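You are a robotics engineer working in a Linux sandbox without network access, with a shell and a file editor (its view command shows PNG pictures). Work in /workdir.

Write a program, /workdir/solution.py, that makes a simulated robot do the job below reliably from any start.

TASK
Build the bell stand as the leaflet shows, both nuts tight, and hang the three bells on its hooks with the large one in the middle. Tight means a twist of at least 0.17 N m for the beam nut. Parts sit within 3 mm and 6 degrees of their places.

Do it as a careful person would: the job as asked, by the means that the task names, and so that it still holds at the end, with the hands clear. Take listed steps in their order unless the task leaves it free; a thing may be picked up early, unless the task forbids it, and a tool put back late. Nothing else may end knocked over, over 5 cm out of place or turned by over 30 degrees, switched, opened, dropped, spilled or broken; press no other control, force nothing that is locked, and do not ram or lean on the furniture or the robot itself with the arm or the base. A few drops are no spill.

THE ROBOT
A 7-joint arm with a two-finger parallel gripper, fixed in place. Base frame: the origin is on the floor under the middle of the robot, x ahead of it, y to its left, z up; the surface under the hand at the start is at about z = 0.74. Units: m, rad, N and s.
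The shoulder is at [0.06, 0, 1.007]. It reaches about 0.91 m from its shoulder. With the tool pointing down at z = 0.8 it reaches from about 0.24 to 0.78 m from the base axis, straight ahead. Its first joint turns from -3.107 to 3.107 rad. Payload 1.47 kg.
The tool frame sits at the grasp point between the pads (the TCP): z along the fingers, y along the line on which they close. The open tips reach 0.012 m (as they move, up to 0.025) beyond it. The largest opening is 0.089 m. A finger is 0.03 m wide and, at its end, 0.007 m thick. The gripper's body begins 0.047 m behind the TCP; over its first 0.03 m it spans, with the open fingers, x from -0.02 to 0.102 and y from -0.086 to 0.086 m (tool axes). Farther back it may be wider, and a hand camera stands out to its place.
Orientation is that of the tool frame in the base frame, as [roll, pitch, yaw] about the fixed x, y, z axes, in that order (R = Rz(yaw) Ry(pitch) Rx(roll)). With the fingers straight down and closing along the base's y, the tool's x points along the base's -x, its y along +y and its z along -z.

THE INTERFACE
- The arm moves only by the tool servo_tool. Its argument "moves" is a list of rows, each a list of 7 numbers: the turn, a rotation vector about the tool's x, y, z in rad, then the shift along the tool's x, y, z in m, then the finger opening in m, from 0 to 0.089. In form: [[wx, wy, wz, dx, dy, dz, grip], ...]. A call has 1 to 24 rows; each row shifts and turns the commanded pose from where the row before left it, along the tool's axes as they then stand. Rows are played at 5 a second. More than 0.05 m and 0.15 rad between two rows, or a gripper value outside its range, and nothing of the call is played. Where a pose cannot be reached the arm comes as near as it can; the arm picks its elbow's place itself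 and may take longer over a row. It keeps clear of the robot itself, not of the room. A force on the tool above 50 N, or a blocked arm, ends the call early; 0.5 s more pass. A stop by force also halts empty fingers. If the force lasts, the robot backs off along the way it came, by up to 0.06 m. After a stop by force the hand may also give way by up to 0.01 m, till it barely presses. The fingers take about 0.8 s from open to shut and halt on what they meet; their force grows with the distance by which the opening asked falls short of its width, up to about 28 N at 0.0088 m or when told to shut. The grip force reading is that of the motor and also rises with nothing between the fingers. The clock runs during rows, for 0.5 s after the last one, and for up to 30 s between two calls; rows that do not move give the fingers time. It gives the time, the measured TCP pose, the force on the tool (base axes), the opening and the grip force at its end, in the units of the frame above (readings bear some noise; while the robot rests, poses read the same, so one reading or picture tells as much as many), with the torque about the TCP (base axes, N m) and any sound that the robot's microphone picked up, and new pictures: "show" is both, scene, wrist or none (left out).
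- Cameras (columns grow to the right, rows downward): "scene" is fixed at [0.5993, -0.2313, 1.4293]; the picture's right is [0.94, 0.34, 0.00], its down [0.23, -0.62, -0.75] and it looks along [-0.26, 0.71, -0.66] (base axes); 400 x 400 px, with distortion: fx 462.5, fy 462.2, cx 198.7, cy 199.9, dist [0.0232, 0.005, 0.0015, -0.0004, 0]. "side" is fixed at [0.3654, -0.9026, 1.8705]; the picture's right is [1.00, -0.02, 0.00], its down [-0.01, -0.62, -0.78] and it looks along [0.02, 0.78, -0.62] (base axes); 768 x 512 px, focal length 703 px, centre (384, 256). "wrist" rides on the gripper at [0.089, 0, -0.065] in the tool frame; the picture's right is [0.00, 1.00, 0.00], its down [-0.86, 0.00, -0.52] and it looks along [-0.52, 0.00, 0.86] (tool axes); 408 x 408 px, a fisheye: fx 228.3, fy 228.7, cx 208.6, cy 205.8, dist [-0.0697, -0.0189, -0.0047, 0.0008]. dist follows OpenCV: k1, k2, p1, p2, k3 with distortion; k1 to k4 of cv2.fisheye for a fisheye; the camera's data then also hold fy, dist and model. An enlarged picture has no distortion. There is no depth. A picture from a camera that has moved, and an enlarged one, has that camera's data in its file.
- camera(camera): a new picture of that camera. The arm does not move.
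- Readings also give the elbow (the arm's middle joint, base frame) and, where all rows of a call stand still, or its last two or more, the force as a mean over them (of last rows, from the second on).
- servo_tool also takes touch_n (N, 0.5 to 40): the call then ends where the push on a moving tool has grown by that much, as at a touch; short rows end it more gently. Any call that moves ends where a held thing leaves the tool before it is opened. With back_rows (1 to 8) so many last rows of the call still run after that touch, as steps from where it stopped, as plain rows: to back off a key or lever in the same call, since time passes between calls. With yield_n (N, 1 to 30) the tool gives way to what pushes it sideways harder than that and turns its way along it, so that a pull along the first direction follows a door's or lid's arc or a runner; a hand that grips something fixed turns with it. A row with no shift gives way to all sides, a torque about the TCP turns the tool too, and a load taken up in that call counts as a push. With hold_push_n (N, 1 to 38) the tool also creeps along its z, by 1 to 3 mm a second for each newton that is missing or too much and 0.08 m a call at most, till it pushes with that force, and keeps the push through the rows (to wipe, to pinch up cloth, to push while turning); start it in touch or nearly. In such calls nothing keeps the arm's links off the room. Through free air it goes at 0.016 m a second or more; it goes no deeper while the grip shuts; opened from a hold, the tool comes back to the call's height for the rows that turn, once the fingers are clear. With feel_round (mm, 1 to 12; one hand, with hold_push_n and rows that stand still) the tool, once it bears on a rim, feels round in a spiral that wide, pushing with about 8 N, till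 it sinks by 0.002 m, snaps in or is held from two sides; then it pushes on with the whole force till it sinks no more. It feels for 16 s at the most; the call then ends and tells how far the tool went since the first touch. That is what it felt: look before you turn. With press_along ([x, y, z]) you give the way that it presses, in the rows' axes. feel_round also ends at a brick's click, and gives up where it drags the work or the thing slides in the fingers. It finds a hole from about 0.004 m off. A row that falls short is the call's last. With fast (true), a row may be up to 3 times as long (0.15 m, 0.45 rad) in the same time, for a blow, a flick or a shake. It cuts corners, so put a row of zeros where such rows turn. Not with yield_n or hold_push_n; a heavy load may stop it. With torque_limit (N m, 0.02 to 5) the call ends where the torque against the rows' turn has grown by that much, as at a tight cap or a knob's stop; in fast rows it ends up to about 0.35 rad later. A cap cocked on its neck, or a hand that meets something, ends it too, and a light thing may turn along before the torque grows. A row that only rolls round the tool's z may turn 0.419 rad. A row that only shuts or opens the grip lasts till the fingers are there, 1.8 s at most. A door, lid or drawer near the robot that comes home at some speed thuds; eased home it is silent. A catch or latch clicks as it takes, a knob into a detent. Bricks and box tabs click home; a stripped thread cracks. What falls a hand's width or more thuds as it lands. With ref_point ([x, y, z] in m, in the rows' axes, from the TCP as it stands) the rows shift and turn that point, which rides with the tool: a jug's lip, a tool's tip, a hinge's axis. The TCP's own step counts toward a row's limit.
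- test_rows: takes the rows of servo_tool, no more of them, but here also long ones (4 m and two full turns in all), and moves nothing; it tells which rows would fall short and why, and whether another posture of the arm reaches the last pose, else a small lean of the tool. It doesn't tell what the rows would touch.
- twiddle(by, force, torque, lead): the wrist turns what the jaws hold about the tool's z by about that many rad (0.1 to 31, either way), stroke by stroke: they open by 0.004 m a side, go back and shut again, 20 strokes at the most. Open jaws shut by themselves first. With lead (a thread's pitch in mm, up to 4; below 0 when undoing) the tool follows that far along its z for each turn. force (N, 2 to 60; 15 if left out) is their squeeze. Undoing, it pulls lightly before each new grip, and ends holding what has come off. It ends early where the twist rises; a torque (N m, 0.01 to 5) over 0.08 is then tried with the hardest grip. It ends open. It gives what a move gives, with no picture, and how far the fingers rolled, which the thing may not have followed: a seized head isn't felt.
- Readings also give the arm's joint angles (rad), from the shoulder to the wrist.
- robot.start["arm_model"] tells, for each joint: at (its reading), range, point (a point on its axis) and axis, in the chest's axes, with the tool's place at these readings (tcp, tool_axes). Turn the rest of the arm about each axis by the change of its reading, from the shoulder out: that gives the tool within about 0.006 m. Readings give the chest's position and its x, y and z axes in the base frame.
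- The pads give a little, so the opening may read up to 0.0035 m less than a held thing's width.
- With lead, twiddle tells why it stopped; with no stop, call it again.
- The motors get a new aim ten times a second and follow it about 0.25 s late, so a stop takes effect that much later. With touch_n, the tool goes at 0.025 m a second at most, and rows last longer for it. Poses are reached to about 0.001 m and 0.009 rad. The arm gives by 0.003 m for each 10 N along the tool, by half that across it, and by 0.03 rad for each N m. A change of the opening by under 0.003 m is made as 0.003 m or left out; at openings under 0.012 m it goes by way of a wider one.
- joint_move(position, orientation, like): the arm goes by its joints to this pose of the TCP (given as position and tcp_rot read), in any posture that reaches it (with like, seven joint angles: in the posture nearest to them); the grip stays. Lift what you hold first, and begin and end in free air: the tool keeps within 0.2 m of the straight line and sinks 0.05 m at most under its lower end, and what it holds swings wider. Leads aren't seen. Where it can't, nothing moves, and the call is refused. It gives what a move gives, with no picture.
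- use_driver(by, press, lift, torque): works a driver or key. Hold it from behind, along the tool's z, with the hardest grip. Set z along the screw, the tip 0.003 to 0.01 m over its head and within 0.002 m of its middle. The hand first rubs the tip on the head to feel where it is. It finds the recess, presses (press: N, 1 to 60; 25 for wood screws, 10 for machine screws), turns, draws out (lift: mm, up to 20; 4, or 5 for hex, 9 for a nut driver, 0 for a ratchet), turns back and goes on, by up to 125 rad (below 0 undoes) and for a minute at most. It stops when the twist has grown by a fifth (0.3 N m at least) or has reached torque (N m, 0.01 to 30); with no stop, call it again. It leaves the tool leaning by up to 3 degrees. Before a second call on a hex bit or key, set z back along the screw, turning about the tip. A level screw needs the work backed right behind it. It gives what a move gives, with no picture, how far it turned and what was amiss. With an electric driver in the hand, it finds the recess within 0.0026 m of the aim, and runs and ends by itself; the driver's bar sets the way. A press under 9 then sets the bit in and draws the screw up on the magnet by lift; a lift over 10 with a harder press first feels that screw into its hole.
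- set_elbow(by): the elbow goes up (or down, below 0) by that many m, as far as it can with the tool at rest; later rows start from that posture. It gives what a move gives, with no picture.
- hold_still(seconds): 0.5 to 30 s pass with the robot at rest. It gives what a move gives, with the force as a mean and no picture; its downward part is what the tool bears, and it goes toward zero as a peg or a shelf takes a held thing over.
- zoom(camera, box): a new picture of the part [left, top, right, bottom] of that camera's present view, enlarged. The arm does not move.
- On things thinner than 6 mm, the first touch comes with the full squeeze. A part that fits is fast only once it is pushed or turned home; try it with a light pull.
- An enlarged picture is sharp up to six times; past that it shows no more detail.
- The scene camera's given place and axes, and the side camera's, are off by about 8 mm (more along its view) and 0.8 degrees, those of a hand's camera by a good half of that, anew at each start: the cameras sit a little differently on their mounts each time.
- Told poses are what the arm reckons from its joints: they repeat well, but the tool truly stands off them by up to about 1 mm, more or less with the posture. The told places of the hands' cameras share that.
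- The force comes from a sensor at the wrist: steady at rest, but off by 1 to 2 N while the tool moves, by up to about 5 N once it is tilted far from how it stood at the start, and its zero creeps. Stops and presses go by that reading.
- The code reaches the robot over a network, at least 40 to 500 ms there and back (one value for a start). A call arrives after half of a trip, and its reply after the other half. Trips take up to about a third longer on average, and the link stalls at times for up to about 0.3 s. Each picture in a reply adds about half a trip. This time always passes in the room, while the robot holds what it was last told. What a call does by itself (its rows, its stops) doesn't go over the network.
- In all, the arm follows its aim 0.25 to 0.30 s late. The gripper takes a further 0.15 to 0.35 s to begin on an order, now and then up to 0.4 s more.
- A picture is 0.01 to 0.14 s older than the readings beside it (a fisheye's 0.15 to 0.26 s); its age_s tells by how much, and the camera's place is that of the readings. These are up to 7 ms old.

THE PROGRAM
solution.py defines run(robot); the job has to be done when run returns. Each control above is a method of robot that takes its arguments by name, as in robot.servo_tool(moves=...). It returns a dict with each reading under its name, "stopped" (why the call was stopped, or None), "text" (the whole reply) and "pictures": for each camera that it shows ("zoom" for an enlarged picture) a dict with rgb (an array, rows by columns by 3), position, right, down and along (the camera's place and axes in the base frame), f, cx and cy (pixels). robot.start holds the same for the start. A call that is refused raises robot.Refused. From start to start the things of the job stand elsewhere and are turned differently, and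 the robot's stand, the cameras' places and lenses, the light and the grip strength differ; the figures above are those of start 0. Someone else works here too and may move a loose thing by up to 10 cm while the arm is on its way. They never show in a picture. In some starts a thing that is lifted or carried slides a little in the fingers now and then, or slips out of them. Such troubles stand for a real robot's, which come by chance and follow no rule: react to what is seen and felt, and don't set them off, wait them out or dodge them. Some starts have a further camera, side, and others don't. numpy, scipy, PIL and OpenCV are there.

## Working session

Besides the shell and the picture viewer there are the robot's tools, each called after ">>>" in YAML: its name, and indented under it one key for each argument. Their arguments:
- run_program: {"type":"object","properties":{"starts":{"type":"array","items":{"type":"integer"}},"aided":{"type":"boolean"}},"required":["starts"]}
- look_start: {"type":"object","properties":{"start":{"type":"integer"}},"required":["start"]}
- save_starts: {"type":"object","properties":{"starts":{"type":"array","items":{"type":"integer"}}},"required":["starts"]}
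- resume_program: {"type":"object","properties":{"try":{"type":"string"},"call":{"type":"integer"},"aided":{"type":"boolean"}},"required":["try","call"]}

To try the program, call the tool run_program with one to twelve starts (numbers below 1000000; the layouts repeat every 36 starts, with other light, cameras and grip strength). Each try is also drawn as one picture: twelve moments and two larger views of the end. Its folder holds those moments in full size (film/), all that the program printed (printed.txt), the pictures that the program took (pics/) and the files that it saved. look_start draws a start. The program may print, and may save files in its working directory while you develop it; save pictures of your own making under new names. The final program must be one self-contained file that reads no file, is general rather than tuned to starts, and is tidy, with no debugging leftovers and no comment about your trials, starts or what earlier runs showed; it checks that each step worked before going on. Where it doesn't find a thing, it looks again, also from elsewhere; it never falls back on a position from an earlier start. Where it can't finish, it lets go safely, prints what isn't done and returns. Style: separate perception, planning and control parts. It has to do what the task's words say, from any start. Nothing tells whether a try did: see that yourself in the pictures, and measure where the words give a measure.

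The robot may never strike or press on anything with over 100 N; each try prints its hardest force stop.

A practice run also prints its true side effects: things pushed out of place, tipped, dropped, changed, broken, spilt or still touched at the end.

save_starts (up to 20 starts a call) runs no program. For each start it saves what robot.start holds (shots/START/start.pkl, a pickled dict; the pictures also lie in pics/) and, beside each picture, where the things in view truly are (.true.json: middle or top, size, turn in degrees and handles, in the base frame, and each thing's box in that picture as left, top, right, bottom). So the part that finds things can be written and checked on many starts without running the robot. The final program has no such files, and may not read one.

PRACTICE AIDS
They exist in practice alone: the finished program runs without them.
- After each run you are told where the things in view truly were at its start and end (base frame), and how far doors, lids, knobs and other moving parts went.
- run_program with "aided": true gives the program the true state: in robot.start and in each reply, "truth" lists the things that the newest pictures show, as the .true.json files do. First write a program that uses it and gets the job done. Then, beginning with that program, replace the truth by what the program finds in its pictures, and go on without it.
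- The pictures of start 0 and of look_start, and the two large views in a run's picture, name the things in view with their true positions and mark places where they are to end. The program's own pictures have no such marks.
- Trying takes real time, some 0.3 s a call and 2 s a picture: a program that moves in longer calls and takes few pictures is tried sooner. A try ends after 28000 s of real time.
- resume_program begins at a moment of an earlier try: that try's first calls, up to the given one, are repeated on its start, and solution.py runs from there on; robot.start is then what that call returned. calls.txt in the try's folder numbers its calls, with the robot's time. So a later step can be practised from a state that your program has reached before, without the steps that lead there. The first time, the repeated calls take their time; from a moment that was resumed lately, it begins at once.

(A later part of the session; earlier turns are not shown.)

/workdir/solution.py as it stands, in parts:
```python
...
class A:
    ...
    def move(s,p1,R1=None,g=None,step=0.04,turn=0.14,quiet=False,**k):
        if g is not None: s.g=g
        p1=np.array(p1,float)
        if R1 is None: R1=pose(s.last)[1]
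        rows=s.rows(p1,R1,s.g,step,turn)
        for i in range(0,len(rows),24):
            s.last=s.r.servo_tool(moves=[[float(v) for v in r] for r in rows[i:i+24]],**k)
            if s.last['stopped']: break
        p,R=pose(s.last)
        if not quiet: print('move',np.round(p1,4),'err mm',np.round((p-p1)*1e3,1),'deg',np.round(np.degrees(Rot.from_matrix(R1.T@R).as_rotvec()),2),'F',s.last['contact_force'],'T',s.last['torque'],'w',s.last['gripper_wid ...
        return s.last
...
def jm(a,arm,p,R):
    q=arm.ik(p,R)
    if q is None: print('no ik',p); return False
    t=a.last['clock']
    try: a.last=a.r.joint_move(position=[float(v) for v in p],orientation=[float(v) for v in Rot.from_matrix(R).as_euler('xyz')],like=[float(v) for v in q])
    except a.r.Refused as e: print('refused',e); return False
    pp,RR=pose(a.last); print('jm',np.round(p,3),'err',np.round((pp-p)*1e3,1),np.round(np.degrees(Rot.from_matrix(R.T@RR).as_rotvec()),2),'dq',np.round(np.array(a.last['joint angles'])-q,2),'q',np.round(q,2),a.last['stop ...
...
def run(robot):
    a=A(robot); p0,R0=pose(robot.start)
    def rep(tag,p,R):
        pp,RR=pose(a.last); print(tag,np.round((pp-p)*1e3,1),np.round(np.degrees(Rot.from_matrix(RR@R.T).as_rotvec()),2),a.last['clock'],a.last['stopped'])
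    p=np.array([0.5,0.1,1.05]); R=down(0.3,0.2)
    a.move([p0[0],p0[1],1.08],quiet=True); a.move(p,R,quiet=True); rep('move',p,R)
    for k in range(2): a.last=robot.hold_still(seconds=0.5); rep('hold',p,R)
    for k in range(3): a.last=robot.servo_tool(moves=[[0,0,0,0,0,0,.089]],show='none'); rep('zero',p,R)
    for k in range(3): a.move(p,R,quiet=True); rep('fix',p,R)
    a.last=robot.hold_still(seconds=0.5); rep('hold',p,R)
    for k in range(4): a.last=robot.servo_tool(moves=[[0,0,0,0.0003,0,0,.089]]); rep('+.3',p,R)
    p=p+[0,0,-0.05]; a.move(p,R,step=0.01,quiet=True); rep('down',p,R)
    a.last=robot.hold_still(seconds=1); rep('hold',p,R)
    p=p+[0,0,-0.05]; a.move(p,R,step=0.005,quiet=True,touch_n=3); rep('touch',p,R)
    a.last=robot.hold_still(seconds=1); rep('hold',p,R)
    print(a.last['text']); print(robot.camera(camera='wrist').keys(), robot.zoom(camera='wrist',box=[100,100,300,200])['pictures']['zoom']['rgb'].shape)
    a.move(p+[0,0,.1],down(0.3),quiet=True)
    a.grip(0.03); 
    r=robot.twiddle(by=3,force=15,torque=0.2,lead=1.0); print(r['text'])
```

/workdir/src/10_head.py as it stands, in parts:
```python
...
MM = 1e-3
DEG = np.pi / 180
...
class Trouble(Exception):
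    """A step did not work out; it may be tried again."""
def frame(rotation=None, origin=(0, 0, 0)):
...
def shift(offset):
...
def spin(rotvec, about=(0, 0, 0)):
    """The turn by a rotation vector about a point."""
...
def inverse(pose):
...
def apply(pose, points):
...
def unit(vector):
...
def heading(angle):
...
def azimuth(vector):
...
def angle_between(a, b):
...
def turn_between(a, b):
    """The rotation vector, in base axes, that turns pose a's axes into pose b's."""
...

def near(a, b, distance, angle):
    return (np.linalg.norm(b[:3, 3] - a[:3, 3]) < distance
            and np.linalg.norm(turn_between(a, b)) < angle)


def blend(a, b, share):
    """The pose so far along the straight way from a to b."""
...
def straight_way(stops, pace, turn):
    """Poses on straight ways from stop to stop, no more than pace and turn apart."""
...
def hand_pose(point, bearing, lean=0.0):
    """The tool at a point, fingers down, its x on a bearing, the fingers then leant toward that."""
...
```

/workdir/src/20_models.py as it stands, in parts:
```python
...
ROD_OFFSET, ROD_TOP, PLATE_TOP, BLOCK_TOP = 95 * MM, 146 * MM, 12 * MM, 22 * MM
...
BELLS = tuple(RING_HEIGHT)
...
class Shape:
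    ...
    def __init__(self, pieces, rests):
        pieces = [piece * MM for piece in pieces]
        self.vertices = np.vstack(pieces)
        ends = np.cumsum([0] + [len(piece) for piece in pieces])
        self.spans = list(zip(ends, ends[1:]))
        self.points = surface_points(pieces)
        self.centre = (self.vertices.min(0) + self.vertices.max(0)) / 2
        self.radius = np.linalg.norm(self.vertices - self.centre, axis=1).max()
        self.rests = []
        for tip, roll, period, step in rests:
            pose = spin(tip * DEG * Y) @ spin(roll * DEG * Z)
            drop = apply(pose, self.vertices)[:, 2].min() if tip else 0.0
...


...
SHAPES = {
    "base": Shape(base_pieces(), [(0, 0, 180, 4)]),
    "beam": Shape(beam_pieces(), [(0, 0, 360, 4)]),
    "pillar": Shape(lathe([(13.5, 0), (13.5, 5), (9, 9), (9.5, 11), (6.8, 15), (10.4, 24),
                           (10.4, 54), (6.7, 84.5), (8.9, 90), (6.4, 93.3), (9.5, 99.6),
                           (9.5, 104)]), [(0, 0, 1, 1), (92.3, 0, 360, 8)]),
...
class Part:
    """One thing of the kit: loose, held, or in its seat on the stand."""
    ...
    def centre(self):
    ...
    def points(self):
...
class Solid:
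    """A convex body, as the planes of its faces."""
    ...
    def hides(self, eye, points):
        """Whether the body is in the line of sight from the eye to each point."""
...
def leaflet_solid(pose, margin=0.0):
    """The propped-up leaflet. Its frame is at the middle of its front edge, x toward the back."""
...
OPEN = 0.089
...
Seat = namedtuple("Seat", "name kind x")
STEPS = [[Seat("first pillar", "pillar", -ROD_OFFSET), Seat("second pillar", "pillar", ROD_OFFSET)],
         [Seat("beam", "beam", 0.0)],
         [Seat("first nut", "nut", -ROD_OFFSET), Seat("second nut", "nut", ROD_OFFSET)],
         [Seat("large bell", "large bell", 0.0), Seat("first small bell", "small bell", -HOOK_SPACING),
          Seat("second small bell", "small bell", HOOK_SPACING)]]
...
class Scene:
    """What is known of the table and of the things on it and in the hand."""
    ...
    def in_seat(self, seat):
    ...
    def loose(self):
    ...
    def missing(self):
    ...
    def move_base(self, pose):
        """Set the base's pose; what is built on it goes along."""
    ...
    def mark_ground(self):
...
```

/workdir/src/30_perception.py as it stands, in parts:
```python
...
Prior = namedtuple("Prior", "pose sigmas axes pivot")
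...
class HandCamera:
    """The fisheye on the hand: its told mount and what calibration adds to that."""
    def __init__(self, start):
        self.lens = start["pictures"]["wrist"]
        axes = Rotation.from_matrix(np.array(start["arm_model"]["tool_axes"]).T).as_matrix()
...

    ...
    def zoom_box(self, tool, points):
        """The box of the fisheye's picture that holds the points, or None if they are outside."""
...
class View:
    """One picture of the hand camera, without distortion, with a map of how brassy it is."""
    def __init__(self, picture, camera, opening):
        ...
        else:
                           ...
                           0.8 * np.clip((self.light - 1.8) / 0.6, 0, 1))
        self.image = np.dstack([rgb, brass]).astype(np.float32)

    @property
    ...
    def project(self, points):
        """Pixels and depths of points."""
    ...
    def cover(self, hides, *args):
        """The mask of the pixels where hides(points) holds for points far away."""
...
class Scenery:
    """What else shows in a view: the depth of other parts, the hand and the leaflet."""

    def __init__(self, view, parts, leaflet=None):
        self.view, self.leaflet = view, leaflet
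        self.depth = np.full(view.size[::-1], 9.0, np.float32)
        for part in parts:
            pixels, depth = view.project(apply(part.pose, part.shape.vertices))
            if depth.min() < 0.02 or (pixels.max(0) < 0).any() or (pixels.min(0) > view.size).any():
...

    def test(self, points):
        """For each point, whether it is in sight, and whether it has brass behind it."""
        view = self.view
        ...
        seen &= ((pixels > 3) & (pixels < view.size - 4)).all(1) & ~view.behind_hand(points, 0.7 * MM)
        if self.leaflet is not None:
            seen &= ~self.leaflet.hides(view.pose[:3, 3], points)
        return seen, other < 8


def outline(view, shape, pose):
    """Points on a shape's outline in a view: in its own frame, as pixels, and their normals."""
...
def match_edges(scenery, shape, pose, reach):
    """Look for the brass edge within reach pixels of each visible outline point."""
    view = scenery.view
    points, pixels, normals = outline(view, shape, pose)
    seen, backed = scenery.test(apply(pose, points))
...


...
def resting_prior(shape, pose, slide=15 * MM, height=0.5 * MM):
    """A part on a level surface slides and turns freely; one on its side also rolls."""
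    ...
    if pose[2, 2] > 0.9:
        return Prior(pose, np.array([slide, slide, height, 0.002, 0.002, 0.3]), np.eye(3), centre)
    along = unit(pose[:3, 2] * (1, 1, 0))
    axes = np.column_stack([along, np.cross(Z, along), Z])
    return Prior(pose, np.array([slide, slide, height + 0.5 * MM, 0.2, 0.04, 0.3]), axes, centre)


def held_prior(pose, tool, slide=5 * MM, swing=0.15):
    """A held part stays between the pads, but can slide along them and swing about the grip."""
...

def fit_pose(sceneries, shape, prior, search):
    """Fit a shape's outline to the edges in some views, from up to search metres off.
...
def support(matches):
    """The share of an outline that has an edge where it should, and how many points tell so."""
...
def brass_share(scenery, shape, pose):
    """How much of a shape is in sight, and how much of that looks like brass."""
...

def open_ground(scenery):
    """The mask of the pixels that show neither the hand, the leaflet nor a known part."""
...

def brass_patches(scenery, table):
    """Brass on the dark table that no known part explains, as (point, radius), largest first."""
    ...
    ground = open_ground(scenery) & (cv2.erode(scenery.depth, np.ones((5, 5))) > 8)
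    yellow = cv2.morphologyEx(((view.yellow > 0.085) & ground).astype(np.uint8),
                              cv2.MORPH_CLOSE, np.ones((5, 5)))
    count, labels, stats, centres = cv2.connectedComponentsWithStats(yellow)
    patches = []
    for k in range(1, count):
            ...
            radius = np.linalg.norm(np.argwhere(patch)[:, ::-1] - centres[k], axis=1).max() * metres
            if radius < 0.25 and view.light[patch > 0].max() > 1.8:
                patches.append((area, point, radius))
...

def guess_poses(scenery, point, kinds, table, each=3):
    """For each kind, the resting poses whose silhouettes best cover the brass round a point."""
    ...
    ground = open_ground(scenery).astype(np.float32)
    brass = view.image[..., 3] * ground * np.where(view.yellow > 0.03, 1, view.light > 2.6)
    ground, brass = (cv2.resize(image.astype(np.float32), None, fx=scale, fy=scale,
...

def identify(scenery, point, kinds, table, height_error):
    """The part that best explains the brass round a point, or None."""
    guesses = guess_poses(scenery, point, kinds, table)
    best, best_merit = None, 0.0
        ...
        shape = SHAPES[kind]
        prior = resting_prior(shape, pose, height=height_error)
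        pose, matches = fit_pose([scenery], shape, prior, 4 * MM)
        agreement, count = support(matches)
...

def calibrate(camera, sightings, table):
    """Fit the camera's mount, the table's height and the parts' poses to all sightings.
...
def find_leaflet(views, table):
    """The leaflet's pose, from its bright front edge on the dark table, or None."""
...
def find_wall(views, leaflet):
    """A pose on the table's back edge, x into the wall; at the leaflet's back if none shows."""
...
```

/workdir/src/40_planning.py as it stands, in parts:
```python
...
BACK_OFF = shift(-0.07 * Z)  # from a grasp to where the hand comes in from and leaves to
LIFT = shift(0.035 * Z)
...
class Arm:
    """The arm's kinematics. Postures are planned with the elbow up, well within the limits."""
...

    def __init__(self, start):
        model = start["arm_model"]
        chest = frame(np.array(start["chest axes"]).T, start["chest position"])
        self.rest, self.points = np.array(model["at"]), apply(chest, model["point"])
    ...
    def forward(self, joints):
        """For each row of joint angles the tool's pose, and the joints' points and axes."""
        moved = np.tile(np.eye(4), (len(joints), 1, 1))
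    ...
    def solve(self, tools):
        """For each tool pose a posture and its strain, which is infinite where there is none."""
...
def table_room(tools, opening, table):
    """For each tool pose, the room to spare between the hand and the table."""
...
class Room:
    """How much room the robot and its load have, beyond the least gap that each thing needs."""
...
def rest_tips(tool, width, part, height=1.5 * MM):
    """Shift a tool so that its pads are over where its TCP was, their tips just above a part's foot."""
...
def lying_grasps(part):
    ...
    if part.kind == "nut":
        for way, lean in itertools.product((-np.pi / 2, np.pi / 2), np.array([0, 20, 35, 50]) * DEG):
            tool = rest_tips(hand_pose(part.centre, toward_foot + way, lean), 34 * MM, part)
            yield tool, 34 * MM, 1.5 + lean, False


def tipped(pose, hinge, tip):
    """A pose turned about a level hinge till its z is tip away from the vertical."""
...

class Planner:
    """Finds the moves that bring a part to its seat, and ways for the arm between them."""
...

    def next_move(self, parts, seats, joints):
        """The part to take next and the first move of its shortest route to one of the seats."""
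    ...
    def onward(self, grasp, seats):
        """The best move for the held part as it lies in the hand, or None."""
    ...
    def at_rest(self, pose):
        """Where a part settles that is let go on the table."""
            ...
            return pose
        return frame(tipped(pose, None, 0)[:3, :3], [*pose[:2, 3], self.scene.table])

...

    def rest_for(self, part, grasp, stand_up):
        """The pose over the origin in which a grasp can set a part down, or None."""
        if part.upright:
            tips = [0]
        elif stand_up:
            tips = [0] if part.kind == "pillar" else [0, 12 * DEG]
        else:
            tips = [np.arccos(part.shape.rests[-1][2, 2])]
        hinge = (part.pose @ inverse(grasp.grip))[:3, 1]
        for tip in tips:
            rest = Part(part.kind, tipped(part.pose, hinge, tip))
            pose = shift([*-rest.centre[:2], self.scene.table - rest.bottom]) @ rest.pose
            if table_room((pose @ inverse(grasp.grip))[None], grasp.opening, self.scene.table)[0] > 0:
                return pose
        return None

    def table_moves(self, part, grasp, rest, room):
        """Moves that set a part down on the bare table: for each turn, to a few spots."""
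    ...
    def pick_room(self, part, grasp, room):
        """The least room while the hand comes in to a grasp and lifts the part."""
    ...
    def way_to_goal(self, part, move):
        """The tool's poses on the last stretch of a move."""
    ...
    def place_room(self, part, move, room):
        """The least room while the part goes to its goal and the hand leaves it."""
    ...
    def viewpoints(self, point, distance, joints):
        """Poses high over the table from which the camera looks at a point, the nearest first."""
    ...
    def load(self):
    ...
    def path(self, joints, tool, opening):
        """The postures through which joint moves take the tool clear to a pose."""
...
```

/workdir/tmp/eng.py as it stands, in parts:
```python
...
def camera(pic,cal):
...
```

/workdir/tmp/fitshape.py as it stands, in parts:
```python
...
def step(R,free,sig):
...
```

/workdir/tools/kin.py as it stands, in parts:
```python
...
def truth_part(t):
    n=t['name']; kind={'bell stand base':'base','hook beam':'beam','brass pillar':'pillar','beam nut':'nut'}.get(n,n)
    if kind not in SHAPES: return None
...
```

```bash
cd /workdir && export OPENBLAS_NUM_THREADS=1 && python3 - <<'EOF'
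p='/workdir/src/40_planning.py'; s=open(p).read()
a=s.index('def tipped('); b=s.index('class Planner:')
s=s[:a].rstrip()+"\n\n\n"+s[b:]
s=s.replace('''        for way, lean in itertools.product((-np.pi / 2, np.pi / 2), np.array([0, 20, 35, 50]) * DEG):
            tool = rest_tips(hand_pose(part.centre, toward_foot + way, lean), 34 * MM, part)
            yield tool, 34 * MM, 1.5 + lean, False
''','''        for way, skew, lean in itertools.product((-90, 90), (0, -20, 20), (0, 20, 35, 50)):
            tool = hand_pose(part.centre, toward_foot + (way + skew) * DEG, lean * DEG)
            yield rest_tips(tool, 34 * MM, part), 34 * MM, 2 + (lean + 4 * abs(skew)) * DEG, True
''')
a=s.index('    def rest_for('); b=s.index('    def table_moves(')
s=s[:a]+'''    def rest_for(self, part, grasp, stand_up):
        """The pose over the origin in which a grasp can set a part down, or None."""
        if part.upright or (stand_up and part.kind == "pillar"):
            tips = [0]
        elif stand_up:
            tips = [0, 12 * DEG]
        else:
            lying = part.shape.rests[-1] if part is self.scene.held else part.pose
            tips = [np.arccos(lying[2, 2])]
        for tip in [] if grasp.drag and stand_up and not part.upright else tips:
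            rest = Part(part.kind, tipped(part.pose, tip))
            pose = shift([*-rest.centre[:2], self.scene.table - rest.bottom]) @ rest.pose
            if table_room((pose @ inverse(grasp.grip))[None], grasp.opening, self.scene.table)[0] > 0:
                return pose
        return None

'''+s[b:]
s=s.replace("tipped(pose, None, 0)","tipped(pose, 0)")
s=s.replace("MOVE_PLACEHOLDER","")
open(p,'w').write(s)

p='/workdir/src/10_head.py'; s=open(p).read()
s=s.replace('''def near(a, b''','''def tipped(pose, tip):
    """A pose turned about its origin till its z is so far from the vertical."""
    hinge = unit(np.cross(Z, pose[:3, 2]) + 1e-9 * X)
    return spin((tip - angle_between(Z, pose[:3, 2])) * hinge, pose[:3, 3]) @ pose


def near(a, b''')
open(p,'w').write(s)

p='/workdir/src/20_models.py'; s=open(p).read()
s=s.replace("        self.rests = []\n","        self.turned = rests[0][2] == 1\n        self.rests = []\n")
open(p,'w').write(s)

p='/workdir/src/30_perception.py'; s=open(p).read()
s=s.replace('''        return Prior(pose, np.array([slide, slide, height, 0.002, 0.002, 0.3]), np.eye(3), centre)''','''        turn = 1e-4 if shape.turned else 0.3
        return Prior(pose, np.array([slide, slide, height, 0.002, 0.002, turn]), np.eye(3), centre)''')
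s=s.replace('''    return Prior(pose, np.array([slide, slide, height + 0.5 * MM, 0.2, 0.04, 0.3]), axes, centre)''','''    roll, pitch = (1e-4, 0.01) if shape.turned else (0.2, 0.04)
    return Prior(pose, np.array([slide, slide, height + 0.3 * MM, roll, pitch, 0.3]), axes, centre)''')
s=s.replace('''        if self.leaflet is not None:
            seen &= ~self.leaflet.hides(view.pose[:3, 3], points)
        return seen, other < 8
''','''        backed, eye = other < 8, view.pose[:3, 3]
        if self.leaflet is not None:
            seen &= ~self.leaflet.hides(eye, points)
            backed |= self.leaflet.hides(eye, eye + 10 * (points - eye))
        return seen, backed
''')
s=s.replace('''"""For each point, whether it is in sight, and whether it has brass behind it."""''','''"""For each point, whether it is in sight, and whether something bright is behind it."""''')
s=s.replace('''        self.image = np.dstack([rgb, brass]).astype(np.float32)''','''        self.image = np.dstack([rgb, brass]).astype(np.float32)
        self.glaring = (light > 200) | (self.light > 2.6)''')
s=s.replace("np.where(view.yellow > 0.03, 1, view.light > 2.6)","((view.yellow > 0.03) | view.glaring)")
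s=s.replace('''    def __init__(self, view, parts, leaflet=None):
        self.view, self.leaflet = view, leaflet
        self.depth = np.full(view.size[::-1], 9.0, np.float32)
        for part in parts:
''','''    def __init__(self, view, scene, without=None):
        self.view, self.scene, self.leaflet = view, scene, leaflet_solid(scene.leaflet, 2 * MM)
        self.depth = np.full(view.size[::-1], 9.0, np.float32)
        for part in (part for part in scene.parts if part is not without):
''')
s=s.replace('''        backed, eye = other < 8, view.pose[:3, 3]
        if self.leaflet is not None:
            seen &= ~self.leaflet.hides(eye, points)
            backed |= self.leaflet.hides(eye, eye + 10 * (points - eye))
        return seen, backed
''','''        eye = view.pose[:3, 3]
        seen &= ~self.leaflet.hides(eye, points)
        return seen, (other < 8) | self.off_table(eye + 10 * (points - eye))

    def off_table(self, points):
        """Whether the line of sight to each far point ends on the leaflet or the wall."""
        eye, wall = self.view.pose[:3, 3], inverse(self.scene.wall)[0]
        way = points - eye
        ground = eye + way * ((self.scene.table - eye[2]) / np.minimum(way[:, 2:], -1e-3))
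        return self.leaflet.hides(eye, points) | (ground @ wall[:3] + wall[3] > -3 * MM)

    @functools.cached_property
    def open_ground(self):
        """The mask of the pixels that show neither the hand, the leaflet, the wall nor a known part."""
        behind = cv2.dilate(self.view.cover(self.off_table).astype(np.uint8), np.ones((5, 5)))
        return self.view.free & (self.depth > 8) & (behind == 0)
''')
a=s.index('def open_ground(scenery)'); b=s.index('def brass_patches')
s=s[:a]+s[b:]
s=s.replace("open_ground(scenery)","scenery.open_ground")
s=s.replace("def brass_patches(scenery, table):","def brass_patches(scenery):").replace("    view = scenery.view\n    ground = scenery.open_ground &","    view, table = scenery.view, scenery.scene.table\n    ground = scenery.open_ground &")
s=s.replace('''    yellow = cv2.morphologyEx(((view.yellow > 0.085) & ground).astype(np.uint8),
                              cv2.MORPH_CLOSE, np.ones((5, 5)))
    count, labels, stats, centres = cv2.connectedComponentsWithStats(yellow)
''','''    yellow = (view.yellow > 0.085) & ground
    brass = cv2.morphologyEx((yellow | (view.glaring & ground)).astype(np.uint8),
                             cv2.MORPH_CLOSE, np.ones((5, 5)))
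    count, labels, stats, centres = cv2.connectedComponentsWithStats(brass)
''')
s=s.replace("if radius < 0.25 and view.light[patch > 0].max() > 1.8:","if radius < 0.3 and view.light[patch > 0].max() > 1.8 and yellow[patch > 0].mean() > 0.1:")
s=s.replace("def guess_poses(scenery, point, kinds, table, each=3):","def guess_poses(scenery, point, kinds, each=3):").replace("    view = scenery.view\n    pixel, depth = view.project(point)","    view, table = scenery.view, scenery.scene.table\n    pixel, depth = view.project(point)")
s=s.replace("def identify(scenery, point, kinds, table, height_error):","def identify(scenery, point, kinds, height_error=0.7 * MM):").replace("guess_poses(scenery, point, kinds, table)","guess_poses(scenery, point, kinds)")
s=s.replace("prior = resting_prior(shape, pose, height=height_error)\n        pose, matches = fit_pose([scenery], shape, prior, 4 * MM)","prior = resting_prior(shape, pose, height=height_error)\n        pose, matches = fit_pose([scenery], shape, prior, 4 * MM + 2 * height_error)")
s+='''

class Eyes:
    """Takes pictures with the hand camera and keeps the scene in step with them."""

    def __init__(self, robot, hand, scene):
        self.robot, self.hand, self.scene = robot, hand, scene
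        self.camera = HandCamera(robot.start)

    def view(self, points=None, margin=0.0):
        """A new picture: the whole, or a close-up round some points (None if they are outside)."""
        self.hand.settle()
        if points is None:
            picture = self.robot.camera(camera="wrist")["pictures"]["wrist"]
        else:
            around = margin * np.vstack([np.eye(3), -np.eye(3)])
            box = self.camera.zoom_box(self.hand.pose, (points[:, None] + around).reshape(-1, 3))
            if box is None:
                return None
            picture = self.robot.zoom(camera="wrist", box=box)["pictures"]["zoom"]
        view = View(picture, self.camera, self.hand.width)
        if self.scene.held:
            self.scene.held.pose = view.tool @ self.scene.grip
        return view

    def size_up(self, views):
        """Find the leaflet, the wall and, roughly, the base. Returns whether all were found."""
        scene = self.scene
        self.camera.tint = np.median([view.tint for view in views])
        scene.leaflet = find_leaflet(views, scene.table)
        if scene.leaflet is None:
            return False
        scene.wall = find_wall(views, scene.leaflet)
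        patches = [(scenery, point, radius) for scenery in (Scenery(view, scene) for view in views)
                   for point, radius in brass_patches(scenery) if radius > 0.07]
        for scenery, point, _ in sorted(patches, key=lambda patch: patch[0].view.project(patch[1])[1]):
            base = identify(scenery, point, ["base"], 6 * MM)
            if base:
                scene.parts = [base]
                return True
        return False

    def calibrate(self, views):
        """Fit the camera's mount to views of the base from different sides."""
        scene, base = self.scene, self.scene.first("base")
        for search, height in ((20 * MM, 8 * MM), (6 * MM, 2 * MM), (2 * MM, 0.5 * MM)):
            prior = resting_prior(base.shape, base.pose, height=height)
            fits = [fit_pose([Scenery(view, scene, base)], base.shape, prior, search)[1] for view in views]
            sightings = [(base, matches[0]) for matches in fits if support(matches)[0] > 0.7]
            if len(sightings) < 4:
                return False
            scene.table = calibrate(self.camera, sightings, scene.table)
        return True

    def scan(self):
        """Drop the loose parts that have left their places, and add those that have turned up."""
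        scene, view = self.scene, self.view()
        confirmed = []
        for part in scene.loose():
            visible, brassy = brass_share(Scenery(view, scene, part), part.shape, part.pose)
            if visible > 0.4 and view.project(part.centre)[1] < 0.55:
                if brassy < 0.75:
                    scene.parts.remove(part)
                else:
                    confirmed.append(part)
        tried = []
        while len(tried) < 12:
            patches = [(point, radius) for point, radius in brass_patches(Scenery(view, scene))
                       if all(np.linalg.norm(point - other) > 0.015 for other in tried)]
            kinds = set(scene.missing()) | {part.kind for part in scene.loose() if part not in confirmed}
            if not patches or not kinds:
                break
            point, radius = patches[0]
            tried.append(point)
            if not scene.missing() and np.linalg.norm(point - view.tool[:3, 3]) > 0.35:
                continue
            close = self.view(point[None], 1.3 * radius + 0.015)
            part = close and identify(Scenery(close, scene), point, sorted(kinds))
            if part and self.admit(part, confirmed):
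                confirmed.append(part)

    def admit(self, part, confirmed):
        """Add a part to the scene, in place of one of its kind that may have been moved."""
        scene = self.scene
        if part.kind not in scene.missing():
            doubtful = [other for other in scene.loose() if other.kind == part.kind and other not in confirmed]
            gone = min(doubtful, key=lambda other: np.linalg.norm(other.centre - part.centre))
            if np.linalg.norm(gone.centre - part.centre) > 0.16:
                return False
            scene.parts.remove(gone)
        scene.parts.append(part)
        return True

    def fit(self, part, prior_of, search):
        """The part's pose in a new close-up, or None if it does not show where it is expected."""
        view = self.view(part.points[::10], search + 4 * MM)
        if view is None:
            return None
        scenery = Scenery(view, self.scene, part)
        pose, matches = fit_pose([scenery], part.shape, prior_of(view), search)
        agreement, count = support(matches)
        brassy = brass_share(scenery, part.shape, pose)[1]
        return pose if agreement > 0.65 and count > 20 and brassy > 0.8 else None

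    def locate(self, part, search=6 * MM):
        """Measure where a part rests on the table. Returns whether it was found."""
        level = Part(part.kind, tipped(part.pose, 0) if part.upright else part.pose)
        rest = shift((self.scene.table - level.bottom) * Z) @ level.pose
        pose = self.fit(part, lambda view: resting_prior(part.shape, rest), search)
        if pose is not None and part.kind == "base":
            self.scene.move_base(pose)
        elif pose is not None:
            part.pose = pose
        return pose is not None

    def check_grip(self):
        """Measure how the held part lies in the hand. Returns whether it was found there."""
        scene, part = self.scene, self.scene.held
        part.pose = self.hand.pose @ scene.grip
        for search in (5 * MM, 15 * MM):
            tools = []
            pose = self.fit(part, lambda view: tools.append(view.tool) or held_prior(part.pose, view.tool), search)
            if pose is not None:
                part.pose, scene.grip = pose, inverse(tools[0]) @ pose
                return True
        return False
'''
open(p,'w').write(s)
EOF
cat > src/50_control.py <<'EOF'
# ======================================================================================
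# Control
# ======================================================================================

class Hand:
    """Moves the tool and the fingers, and keeps their latest readings."""

    def __init__(self, robot):
        self.robot, self.reading = robot, robot.start
        self.aim, self.opening = self.pose, OPEN  # what the arm and the fingers were last told
        self.settled = True

    @property
    def pose(self):
        return frame(Rotation.from_euler("xyz", self.reading["tcp_rot"]).as_matrix(),
                     self.reading["position"])

    @property
    def joints(self):
        return np.array(self.reading["joint angles"])

    @property
    def width(self):
        return self.reading["gripper_width"]

    def call(self, control, **arguments):
        """Run one of the robot's controls. Returns whether it went to its end."""
        try:
            self.reading = getattr(self.robot, control)(**arguments)
        except self.robot.Refused as refusal:
            raise Trouble(f"{control} was refused: {refusal}") from None
        self.settled = control == "hold_still"
        if self.reading["stopped"]:
            self.aim = self.pose
        return not self.reading["stopped"]

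    def settle(self):
        if not self.settled:
            self.call("hold_still", seconds=0.5)

    def line(self, stops, pace=0.02, **guard):
        """Go straight from stop to stop, by pace a row. Returns whether nothing ended that early."""
        poses = list(straight_way([self.aim, *stops], pace, min(6 * pace, 0.14)))
        steps = [inverse(a) @ b for a, b in zip(poses, poses[1:])]
        rows = [[*Rotation.from_matrix(step[:3, :3]).as_rotvec().tolist(), *step[:3, 3].tolist(),
                 self.opening] for step in steps]
        for first in range(0, len(rows), 24):
            self.aim = poses[min(first + 24, len(rows))]
            if not self.call("servo_tool", moves=rows[first:first + 24], **guard):
                return False
        return True

    def feel(self, stops, force=4.0):
        """Go slowly through some stops. Returns whether that was done with no touch."""
        return self.line(stops, 5 * MM, touch_n=force)

    def trim(self, tool, points):
        """Take out what the arm misses a pose by sideways, as it shows at some points of the tool."""
        for _ in range(3):
            self.settle()
            misses = apply(tool, points) - apply(self.pose, points)
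            if np.linalg.norm(misses[:, :2], axis=1).max() < 0.45 * MM:
                break
            self.line([tool @ inverse(self.pose) @ self.aim])

    def swing(self, tool, joints):
        """Go by the joints to a pose, in the given posture."""
        self.aim = tool
        orientation = Rotation.from_matrix(tool[:3, :3]).as_euler("xyz")
        return self.call("joint_move", position=tool[:3, 3].tolist(), orientation=orientation.tolist(),
                         like=joints.tolist())

    def fingers(self, opening):
        if opening != self.opening:
            self.opening = float(opening)
            self.call("servo_tool", moves=[[0, 0, 0, 0, 0, 0, self.opening]] * 3)
EOF
cat > src/60_job.py <<'EOF'
# ======================================================================================
# The job
# ======================================================================================

class Job:
    """Goes through the leaflet's steps, and checks each before it begins the next."""

    def __init__(self, robot):
        self.scene, self.hand, self.arm = Scene(), Hand(robot), Arm(robot.start)
        self.eyes, self.planner = Eyes(robot, self.hand, self.scene), Planner(self.scene, self.arm)

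    # ---- getting about

    def travel(self, tool, opening=None):
        """Go to a pose in free air on a clear path; an empty hand arrives so far open."""
        hand = self.hand
        if not self.scene.held and opening is not None and opening < hand.opening:
            hand.fingers(opening)
        postures = np.array(self.planner.path(hand.joints, tool, round(max(hand.width, opening or 0), 3)))
        for pose, joints in zip([*self.arm.forward(postures)[0][:-1], tool], postures):
            if not hand.swing(pose, joints):
                raise Trouble(f"the arm stopped on its way: {hand.reading['stopped']}")
        if not self.scene.held and opening is not None:
            hand.fingers(opening)

    def lookouts(self, bearings):
        """Go from pose to pose high over the table, for a wide view on each bearing."""
        for bearing in bearings:
            tool = hand_pose(self.arm.shoulder + 0.47 * heading(bearing) + 0.075 * Z, bearing, 28 * DEG)
            joints = self.arm.solve([tool])[0][0]
            if self.scene.leaflet is not None:
                self.travel(tool, OPEN)
            else:
                for posture in np.linspace(self.hand.joints, joints, 2 + int(abs(joints[0] - self.hand.joints[0]) / 1.2))[1:]:
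                    self.hand.swing(self.arm.forward(posture[None])[0][0], posture)
            yield

    # ---- finding the things

    def survey(self):
        """Find the leaflet and the base, calibrate the camera on the base, and find the parts."""
        hand, eyes, scene = self.hand, self.eyes, self.scene
        hand.line([shift(max(scene.table + 0.35 - hand.pose[2, 3], 0) * Z) @ hand.pose], 0.04)
        views = [eyes.view() for _ in self.lookouts(np.array([85, 55, 25, -5]) * DEG)]
        if not eyes.size_up(views):
            raise Trouble("the leaflet or the base was not found")
        base = scene.first("base")
        options = self.planner.viewpoints(base.centre - 0.03 * Z, 0.33, hand.joints)
        chosen = options[:1]
        while len(chosen) < 6:
            chosen.append(max(options, key=lambda tool: min(
                np.linalg.norm(turn_between(tool, other) * (2, 2, 1)) for other in chosen)))
        closer = []
        for tool in sorted(chosen, key=lambda tool: self.arm.solve([tool])[0][0, 6]):
            self.travel(tool)
            closer.append(eyes.view(base.points[::10], 0.02))
        if not eyes.calibrate(closer):
            raise Trouble("the camera could not be calibrated")
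        scene.leaflet = find_leaflet(views, scene.table)
        scene.wall = find_wall(views, scene.leaflet)
        self.search()
        scene.mark_ground()

    def search(self):
        """Look over the table till every part is found."""
        for _ in self.lookouts(np.array([-5, 25, 55, 85, 105, 70, 40, 10, -30]) * DEG):
            self.eyes.scan()
            if not self.scene.missing():
                return

    # ---- handling a part

    def come_to(self, seats):
        """Bring the hand before the part to take next, and measure that part from there."""
        scene, kinds = self.scene, {seat.kind for seat in seats}
        for _ in range(5):
            if scene.missing():
                self.search()
            parts = [part for part in scene.loose() if part.kind in kinds]
            if not parts:
                raise Trouble(f"no {seats[0].kind} was found")
            part, move = self.planner.next_move(parts, seats, self.hand.joints)
            before = part.pose
            self.travel(before @ inverse(move.grasp.grip) @ BACK_OFF, move.grasp.opening)
            self.eyes.scan()
            if part in scene.parts and not self.eyes.locate(part):
                scene.parts.remove(part)
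                self.eyes.scan()
            if (part in scene.parts and not scene.missing() and near(before, part.pose, 12 * MM, 15 * DEG)
                    and self.planner.pick_room(part, move.grasp, Room(scene, self.arm, part)) > -1 * MM):
                return part, move
        raise Trouble(f"the hand did not get to a {seats[0].kind}")

    def pick(self, part, grasp):
        hand, scene = self.hand, self.scene
        tool = part.pose @ inverse(grasp.grip)
        hand.line([tool @ blend(np.eye(4), BACK_OFF, 0.65)])
        if not hand.feel([tool]):
            raise Trouble(f"the hand met something on its way to the {part.kind}")
        hand.fingers(0.0)
        if not max(grasp.width - 6 * MM, 0.3 * MM) < hand.width < grasp.width + 3 * MM:
            raise Trouble(f"the fingers missed the {part.kind}")
        scene.held, scene.grip = part, grasp.grip

    def let_go(self, opening):
        """Open the fingers and back the hand off."""
        hand, scene = self.hand, self.scene
        scene.held.pose = hand.pose @ scene.grip
        scene.held = None
        hand.fingers(opening)
        away = hand.aim @ BACK_OFF
        hand.feel([blend(hand.aim, away, 0.5)], 6.0)
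        hand.line([away])

    def carry(self, part, move, seats):
        """Lift the part and bring it before its goal. Returns the move as it stands there."""
        scene, eyes, planner = self.scene, self.eyes, self.planner
        if not self.hand.line([LIFT @ self.hand.aim], 0.01) or not eyes.check_grip():
            raise Trouble(f"the {part.kind} is not in the hand")
        base = scene.first("base")
        for _ in range(4):
            move = move._replace(grasp=move.grasp._replace(grip=scene.grip))
            if planner.place_room(part, move, Room(scene, self.arm)) < -1 * MM:
                move = planner.onward(move.grasp, seats)
                if move is None:
                    raise Trouble(f"no place was found for the {part.kind}")
            before, hover = base.pose, planner.way_to_goal(part, move)[0]
            self.travel(hover)
            if not eyes.check_grip():
                raise Trouble(f"the {part.kind} is not in the hand")
            eyes.scan()
            if move.seat:
                if not eyes.locate(base):
                    raise Trouble("the base is not where it was")
                move = move._replace(goal=base.pose @ inverse(before) @ move.goal)
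            move = move._replace(grasp=move.grasp._replace(grip=scene.grip))
            if (planner.place_room(part, move, Room(scene, self.arm)) > -1 * MM
                    and near(hover, planner.way_to_goal(part, move)[0], 10 * MM, 8 * DEG)):
                return move
        raise Trouble(f"the {part.kind} did not get to its place")

    def put_down(self, part, move):
        tool = move.goal @ inverse(self.scene.grip)
        self.hand.line([shift(0.012 * Z) @ tool])
        self.hand.feel([shift(-0.7 * MM * Z) @ tool], 3.0)
        self.let_go(move.grasp.opening)
        part.pose = self.planner.at_rest(part.pose)
        if not self.eyes.locate(part, 10 * MM):
            self.scene.parts.remove(part)
            self.eyes.scan()

    def slide(self, part, move):
        tool = move.goal @ inverse(self.scene.grip)
        self.hand.line([shift(1 * MM * Z) @ pose for pose in (self.hand.aim, tool)] + [tool], 0.01)
        self.let_go(move.grasp.opening)
        if not self.eyes.locate(part, 15 * MM):
            self.scene.parts.remove(part)
            self.eyes.scan()

    def lower_on_rods(self, part, move):
        hand, stops = self.hand, self.planner.way_to_goal(part, move)
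        holes = [(x, 0, 0) for x in (-ROD_OFFSET, ROD_OFFSET)] if part.kind == "beam" else [(0, 0, 0)]
        entry = shift(-8 * MM * Z) @ stops[0]
        hand.line([stops[0], entry], 5 * MM)
        hand.trim(entry, apply(self.scene.grip, holes))
        hand.feel([shift(stops[-1][:3, 3] - entry[:3, 3] - 6 * MM * Z) @ hand.aim], 5.0)
        hand.settle()
        return (hand.pose @ self.scene.grip)[2, 3] - move.goal[2, 3]

    def fit_part(self, part, move):
        if part.kind in BELLS:
            stops = self.planner.way_to_goal(part, move)
            self.hand.line([stops[0], blend(stops[0], stops[1], 0.6)])
            print("hang", self.hand.feel(stops[1:], 3.0))
        else:
            print(part.kind, "short by", self.lower_on_rods(part, move))
        if part.kind == "nut":
            self.tighten(part, move)
        self.let_go(move.grasp.opening)
        part.seat, part.pose = move.seat, move.goal

    def tighten(self, part, move):
        raise SystemExit

    def advance(self, seats):
        """Make one move toward filling one of the seats."""
        part, move = self.come_to(seats)
        self.pick(part, move.grasp)
        if move.grasp.drag:
            return self.slide(part, move)
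        move = self.carry(part, move, [seat for seat in seats if seat.kind == part.kind])
        return self.fit_part(part, move) if move.seat else self.put_down(part, move)

    def open_seats(self):
        """The empty seats of the first step that is not done."""
        steps = ([seat for seat in step if not self.scene.in_seat(seat)] for step in STEPS)
        return next((seats for seats in steps if seats), [])

    def run(self):
        if self.scene.ground is None:
            self.survey()
        while seats := self.open_seats():
            self.advance(seats)


def run(robot):
    Job(robot).run()
EOF
cat > src/90_dev.py <<'EOF'


# ---------------------------------------------------------------- development only
import os, pickle, time, traceback, glob
np.set_printoptions(suppress=True, linewidth=200, precision=4)
class DEV: calls=0; truth={}; job=None; n=0; log=None; clock=0; pics=0
def dlog(*a):
    DEV.log.write(f'[{DEV.calls} {DEV.clock:.0f}s] '+' '.join(str(x) for x in a)+'\n'); DEV.log.flush()
class Spy:
    def __init__(s, robot): s.r=robot; s.start=robot.start; s.Refused=robot.Refused
    def __getattr__(s, name):
        def f(**k):
            DEV.calls+=1
            try: r=getattr(s.r,name)(**k)
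            except s.r.Refused as e: dlog('REFUSED',name,e); raise
            for t in r.get('truth') or []: DEV.truth.setdefault(t['name'],[]); 
            if r.get('truth'): DEV.last=r['truth']
            if 'position' in r:
                DEV.clock=r['clock']
                extra=[l for l in r['text'].split('\n') if l.split(':')[0] not in ('clock','position','tcp_rot','contact_force','torque','gripper_width','grasp_force','joint angles','elbow','chest position','chest axes','mean force',"joints allow a turn about the tool's z of",'truth')]
                if name!='hold_still' or extra or DEV.job.scene.held:
                    dlog(' ',name,len(k.get('moves',[])) or '',{a:b for a,b in k.items() if a not in ('moves','position','orientation','like')} or '',r['position'],'F',r.get('mean force',r['contact_force']),'T',r['torque'],'w',r['gripper_width'],r['grasp_force'],'q',np.round(r['joint angles'],2).tolist() if name=='joint_move' or abs(r['joint angles'][2])>.3 else '',' | '.join(extra)[:400])
            else: DEV.pics+=1; DEV.pic=list(r['pictures'].values())[0] if r.get('pictures') else None
            return r
        return f
NAMES={'bell stand base':'base','hook beam':'beam','brass pillar':'pillar','beam nut':'nut'}
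def versus(kind,pose):
    c=apply(pose,SHAPES[kind].centre); ts=[t for t in getattr(DEV,'last',[]) if NAMES.get(t['name'],t['name'])==kind]
    me=f"{c.round(4).tolist()} yaw {np.degrees(azimuth(pose[:3,0] if pose[2,2]>.7 else pose[:3,2])):.1f} tilt {np.degrees(np.arccos(min(1,pose[2,2]))):.1f}"
    if not ts: return me
    t=min(ts,key=lambda t:np.linalg.norm(t['centre']-c)); return me+f" ERR {((c-t['centre'])*1e3).round(1).tolist()} true yaw {t['yaw']} tilt {t['tilt']}"
def dsave(tag,view,parts,matches=()):
    im=view.image[...,2::-1].clip(0,255).astype(np.uint8).copy()
    for p in parts:
        for u in outline(view,p.shape,p.pose)[1]: im[min(int(u[1]+.5),im.shape[0]-1),min(int(u[0]+.5),im.shape[1]-1)]=(255,160,0) if matches else (0,255,0)
    for m in matches:
        for u,o,w in zip(m.pixels-m.offsets[:,None]*m.normals,m.offsets,m.weights):
            im[int(u[1]+.5),int(u[0]+.5)]=(0,255,0) if abs(o)<max(1.3,view.focal/500) and w>.08 else (0,0,255)
    cv2.putText(im,f'{DEV.calls} {tag}',(3,14),0,.5,(0,255,255)); cv2.imwrite(f'dbg/{DEV.calls:04d}_{tag.replace(" ","")}.jpg',im,[1,93])
def state(job):
    sc=job.scene
    return dict(parts=[(p.kind,p.pose,tuple(p.seat) if p.seat else None) for p in sc.parts],held=sc.parts.index(sc.held) if sc.held in sc.parts else None,grip=sc.grip,table=sc.table,leaflet=sc.leaflet,wall=sc.wall,ground=None if sc.ground is None else sc.ground.__dict__,error=job.eyes.camera.error.copy(),tint=job.eyes.camera.tint,aim=job.hand.aim,opening=job.hand.opening,calls=DEV.calls,position=job.hand.reading['position'],clock=DEV.clock,joints=job.hand.joints,width=job.hand.width)
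def restore(scene,camera,s):
    scene.parts=[Part(k,p) for k,p,_ in s['parts']]
    for p,x in zip(scene.parts,s['parts']): p.seat=Seat(*x[2]) if x[2] else None
    scene.held=None if s['held'] is None else scene.parts[s['held']]
    scene.grip,scene.table,scene.leaflet,scene.wall=s['grip'],s['table'],s['leaflet'],s['wall']
    if s['ground']: scene.ground=Solid.__new__(Solid); scene.ground.__dict__.update(s['ground'])
    camera.error,camera.tint=s['error'],s['tint']
def patch(owner,name):
    def deco(f):
        g=globals()[name] if owner is None else getattr(owner,name)
        h=lambda *a,**k:f(g,*a,**k)
        if owner is None: globals()[name]=h
        else: setattr(owner,name,h)
    return deco
def install():
    @patch(Eyes,'view')
    def _(g,self,*a,**k):
        v=g(self,*a,**k); DEV.view=v
        if v is not None: pickle.dump((DEV.pic,v.opening,state(DEV.job)),open(f'dbg/{DEV.calls:04d}.pkl','wb'))
        return v
    @patch(None,'fit_pose')
    def _(g,sc,shape,prior,search):
        DEV.fit=g(sc,shape,prior,search); return DEV.fit
    @patch(None,'identify')
    def _(g,sc,point,kinds,*a):
        p=g(sc,point,kinds,*a); dsave('id '+(p.kind if p else 'none'),sc.view,[p] if p else [])
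        dlog('identify',point.round(3),p and (p.kind,versus(p.kind,p.pose),np.round(support([match_edges(sc,p.shape,p.pose,3)]),2))); return p
    @patch(Eyes,'fit')
    def _(g,self,part,*a,**k):
        was=part.pose; r=g(self,part,*a,**k)
        if DEV.view is not None:
            pose,m=DEV.fit; dsave('fit '+part.kind+(' BAD' if r is None else ''),DEV.view,[Part(part.kind,pose)],m)
            if part is self.scene.held: was=DEV.view.tool@self.scene.grip; d=DEV.view.tool[:3,:3].T
            else: d=np.eye(3)
            dlog('fit',part.kind,'held' if part is self.scene.held else '','BAD' if r is None else '',np.round(support(m),2),'moved',(d@(pose[:3,3]-was[:3,3])*1e3).round(1),np.degrees(d@turn_between(was,pose)).round(1),versus(part.kind,pose))
        return r
    @patch(Eyes,'scan')
    def _(g,self,*a,**k):
        was=list(self.scene.parts); views=[]; ov=self.view
        self.view=lambda *a,**k:(views.append(ov(*a,**k)),views[-1])[1]
        t=time.process_time(); r=g(self,*a,**k); del self.view
        dsave('scan',views[0],self.scene.parts); dlog('scan gone',[(p.kind,p.centre.round(3)) for p in was if p not in self.scene.parts],'missing',self.scene.missing(),f'{time.process_time()-t:.1f}s'); return r
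    @patch(Eyes,'calibrate')
    def _(g,self,views):
        r=g(self,views); b=self.scene.first('base')
        for k,v in enumerate(views): dsave(f'cal{k}',v,[b],[match_edges(Scenery(v,self.scene,b),b.shape,b.pose,3)])
        dlog('calibrated',r,(self.camera.error*1e3).round(1),self.scene.table,versus('base',b.pose),[np.round(support([match_edges(Scenery(v,self.scene,b),b.shape,b.pose,3)])[0],2).item() for v in views]); return r
    @patch(Planner,'next_move')
    def _(g,self,*a):
        t=time.process_time(); part,m=g(self,*a); lean=lambda t:round(np.degrees(np.arctan2(t[2,0],-t[2,2])))
        dlog('PLAN',part.kind,part.centre.round(3),'drag' if m.grasp.drag else '','lean',lean(part.pose@inverse(m.grasp.grip)),'->',m.seat.name if m.seat else m.goal[:3,3].round(3),'lean',lean(m.goal@inverse(m.grasp.grip)),f'cost {m.cost:.1f} {time.process_time()-t:.1f}s'); return part,m
    @patch(Job,'advance')
    def _(g,self,seats):
        pickle.dump(state(self),open(f'dbg/state_{DEV.calls:04d}.pkl','wb')); dlog('ADVANCE',[s.name for s in seats])
        if STOP and seats[0].kind==STOP: raise SystemExit
        try: return g(self,seats)
        except Trouble as e: dlog('TROUBLE',e); raise
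    @patch(Trouble,'__init__')
    def _(g,self,*a): dlog('raise',*a); g(self,*a)
def run(robot):
    os.makedirs('dbg',exist_ok=True); DEV.log=open('log.txt','w'); install(); spy=Spy(robot)
    if RESUME:
        now=robot.start; spy.start=pickle.load(open(f'/workdir/runs/{RESUME[0]}/dbg/start.pkl','rb')); DEV.calls=RESUME[1]
    pickle.dump(spy.start,open('dbg/start.pkl','wb')); job=DEV.job=Job(spy)
    if RESUME:
        s=pickle.load(open(f'/workdir/runs/{RESUME[0]}/dbg/state_{RESUME[1]:04d}.pkl','rb')); restore(job.scene,job.eyes.camera,s)
        job.hand.reading=robot.hold_still(seconds=0.5); DEV.calls+=1; job.hand.aim,job.hand.opening=s['aim'],s['opening']
    try: (EXPERIMENT or Job.run)(job)
    except SystemExit: pass
    except Exception: print(traceback.format_exc()[-700:])
    pickle.dump(state(job),open(f'dbg/state_{DEV.calls:04d}.pkl','wb')); dlog('END',f'cpu {time.process_time():.0f}s pics {DEV.pics}')
EOF
cat > tools/build.py <<'EOF'
import glob,sys,os
# build.py [dev] [resume=RUN:CALL] [stop=KIND] [exp=FILE]
a=dict((x.split('=')+[1])[:2] for x in sys.argv[1:])
s='\n\n'.join(open(f).read() for f in sorted(glob.glob('/workdir/src/[1-8]*.py')))
if a:
    r=a.get('resume'); s+=f"\nRESUME={(r.split(':')[0],int(r.split(':')[1])) if r else None}\nSTOP={a.get('stop')!r}\nEXPERIMENT=None\n"+open('/workdir/src/90_dev.py').read()
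    if 'exp' in a: s+=open(a['exp']).read()
compile(s,'solution.py','exec'); open('/workdir/solution.py','w').write(s); print(len(s.split('\n')),'lines')
EOF
timeout 200 python3 tools/kin.py 11 12 | sed -E 's/\(([0-9.]+),[0-9]+,[0-3]s\)//g'; python3 tools/build.py dev
```

```text
11 pi0>S0 pi15>S15 beD30>T30 be30>S30 nu0>T0 nu-30>T63 nu0>S0 nuD50>T50 nu30>T-51 nu0>S0 la10>S10 sm10>S10 sm10>S10 7
12 pi0>S0 pi0>S0 be45>S45 nu-30>T63 nu0>S0 nuD20>T20 nu-30>T63 nu0>S0 sm-10>S-10 la-10>S-10 sm-10>S-10 7
1862 lines
```

>>> run_program:
  starts: [4]
  aided: true

```text
start 4: the program ran to its end; ended at 275 s after 174 calls; force stops 0; side effects: bs nut0 is still touched; picture: runs/011_start4/film.png
truly, at the start (base frame, m): bell stand base middle [0.507, 0.203, 0.813], turned -86.0 degrees; hook beam middle [0.486, 0.569, 0.762], turned 84.0 degrees; brass pillar middle [0.364, 0.405, 0.792], turned 93.0 degrees; brass pillar middle [0.588, 0.512, 0.792], turned 91.0 degrees; small bell middle [0.387, 0.307, 0.77], turned -58.0 degrees; large bell middle [0.507, -0.046, 0.775], turned -18.0 degrees; small bell middle [0.389, 0.151, 0.77], turned -158.0 degrees; beam nut middle [0.386, 0.665, 0.752], turned -131.0 degrees; beam nut middle [0.497, 0.391, 0.752], turned -30.0 degrees; bell stand leaflet middle [0.695, 0.185, 0.873], turned -89.0 degrees
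truly, at the end (base frame, m): bell stand base middle [0.507, 0.203, 0.813], turned -86.0 degrees; hook beam middle [0.491, 0.202, 0.89], turned -86.0 degrees; brass pillar middle [0.512, 0.108, 0.816], turned 82.0 degrees; brass pillar middle [0.5, 0.297, 0.816], turned 155.0 degrees; small bell middle [0.387, 0.307, 0.77], turned -58.0 degrees; large bell middle [0.507, -0.046, 0.775], turned -18.0 degrees; small bell middle [0.389, 0.151, 0.77], turned -158.0 degrees; beam nut middle [0.513, 0.108, 0.9], turned -87.0 degrees; beam nut middle [0.497, 0.391, 0.752], turned -30.0 degrees; bell stand leaflet middle [0.695, 0.185, 0.873], turned -89.0 degrees
pillar short by 0.0015510892113255181
pillar short by 0.0019047770061110247
beam short by 0.0023306582871982506
nut short by 0.008603602855149162
```

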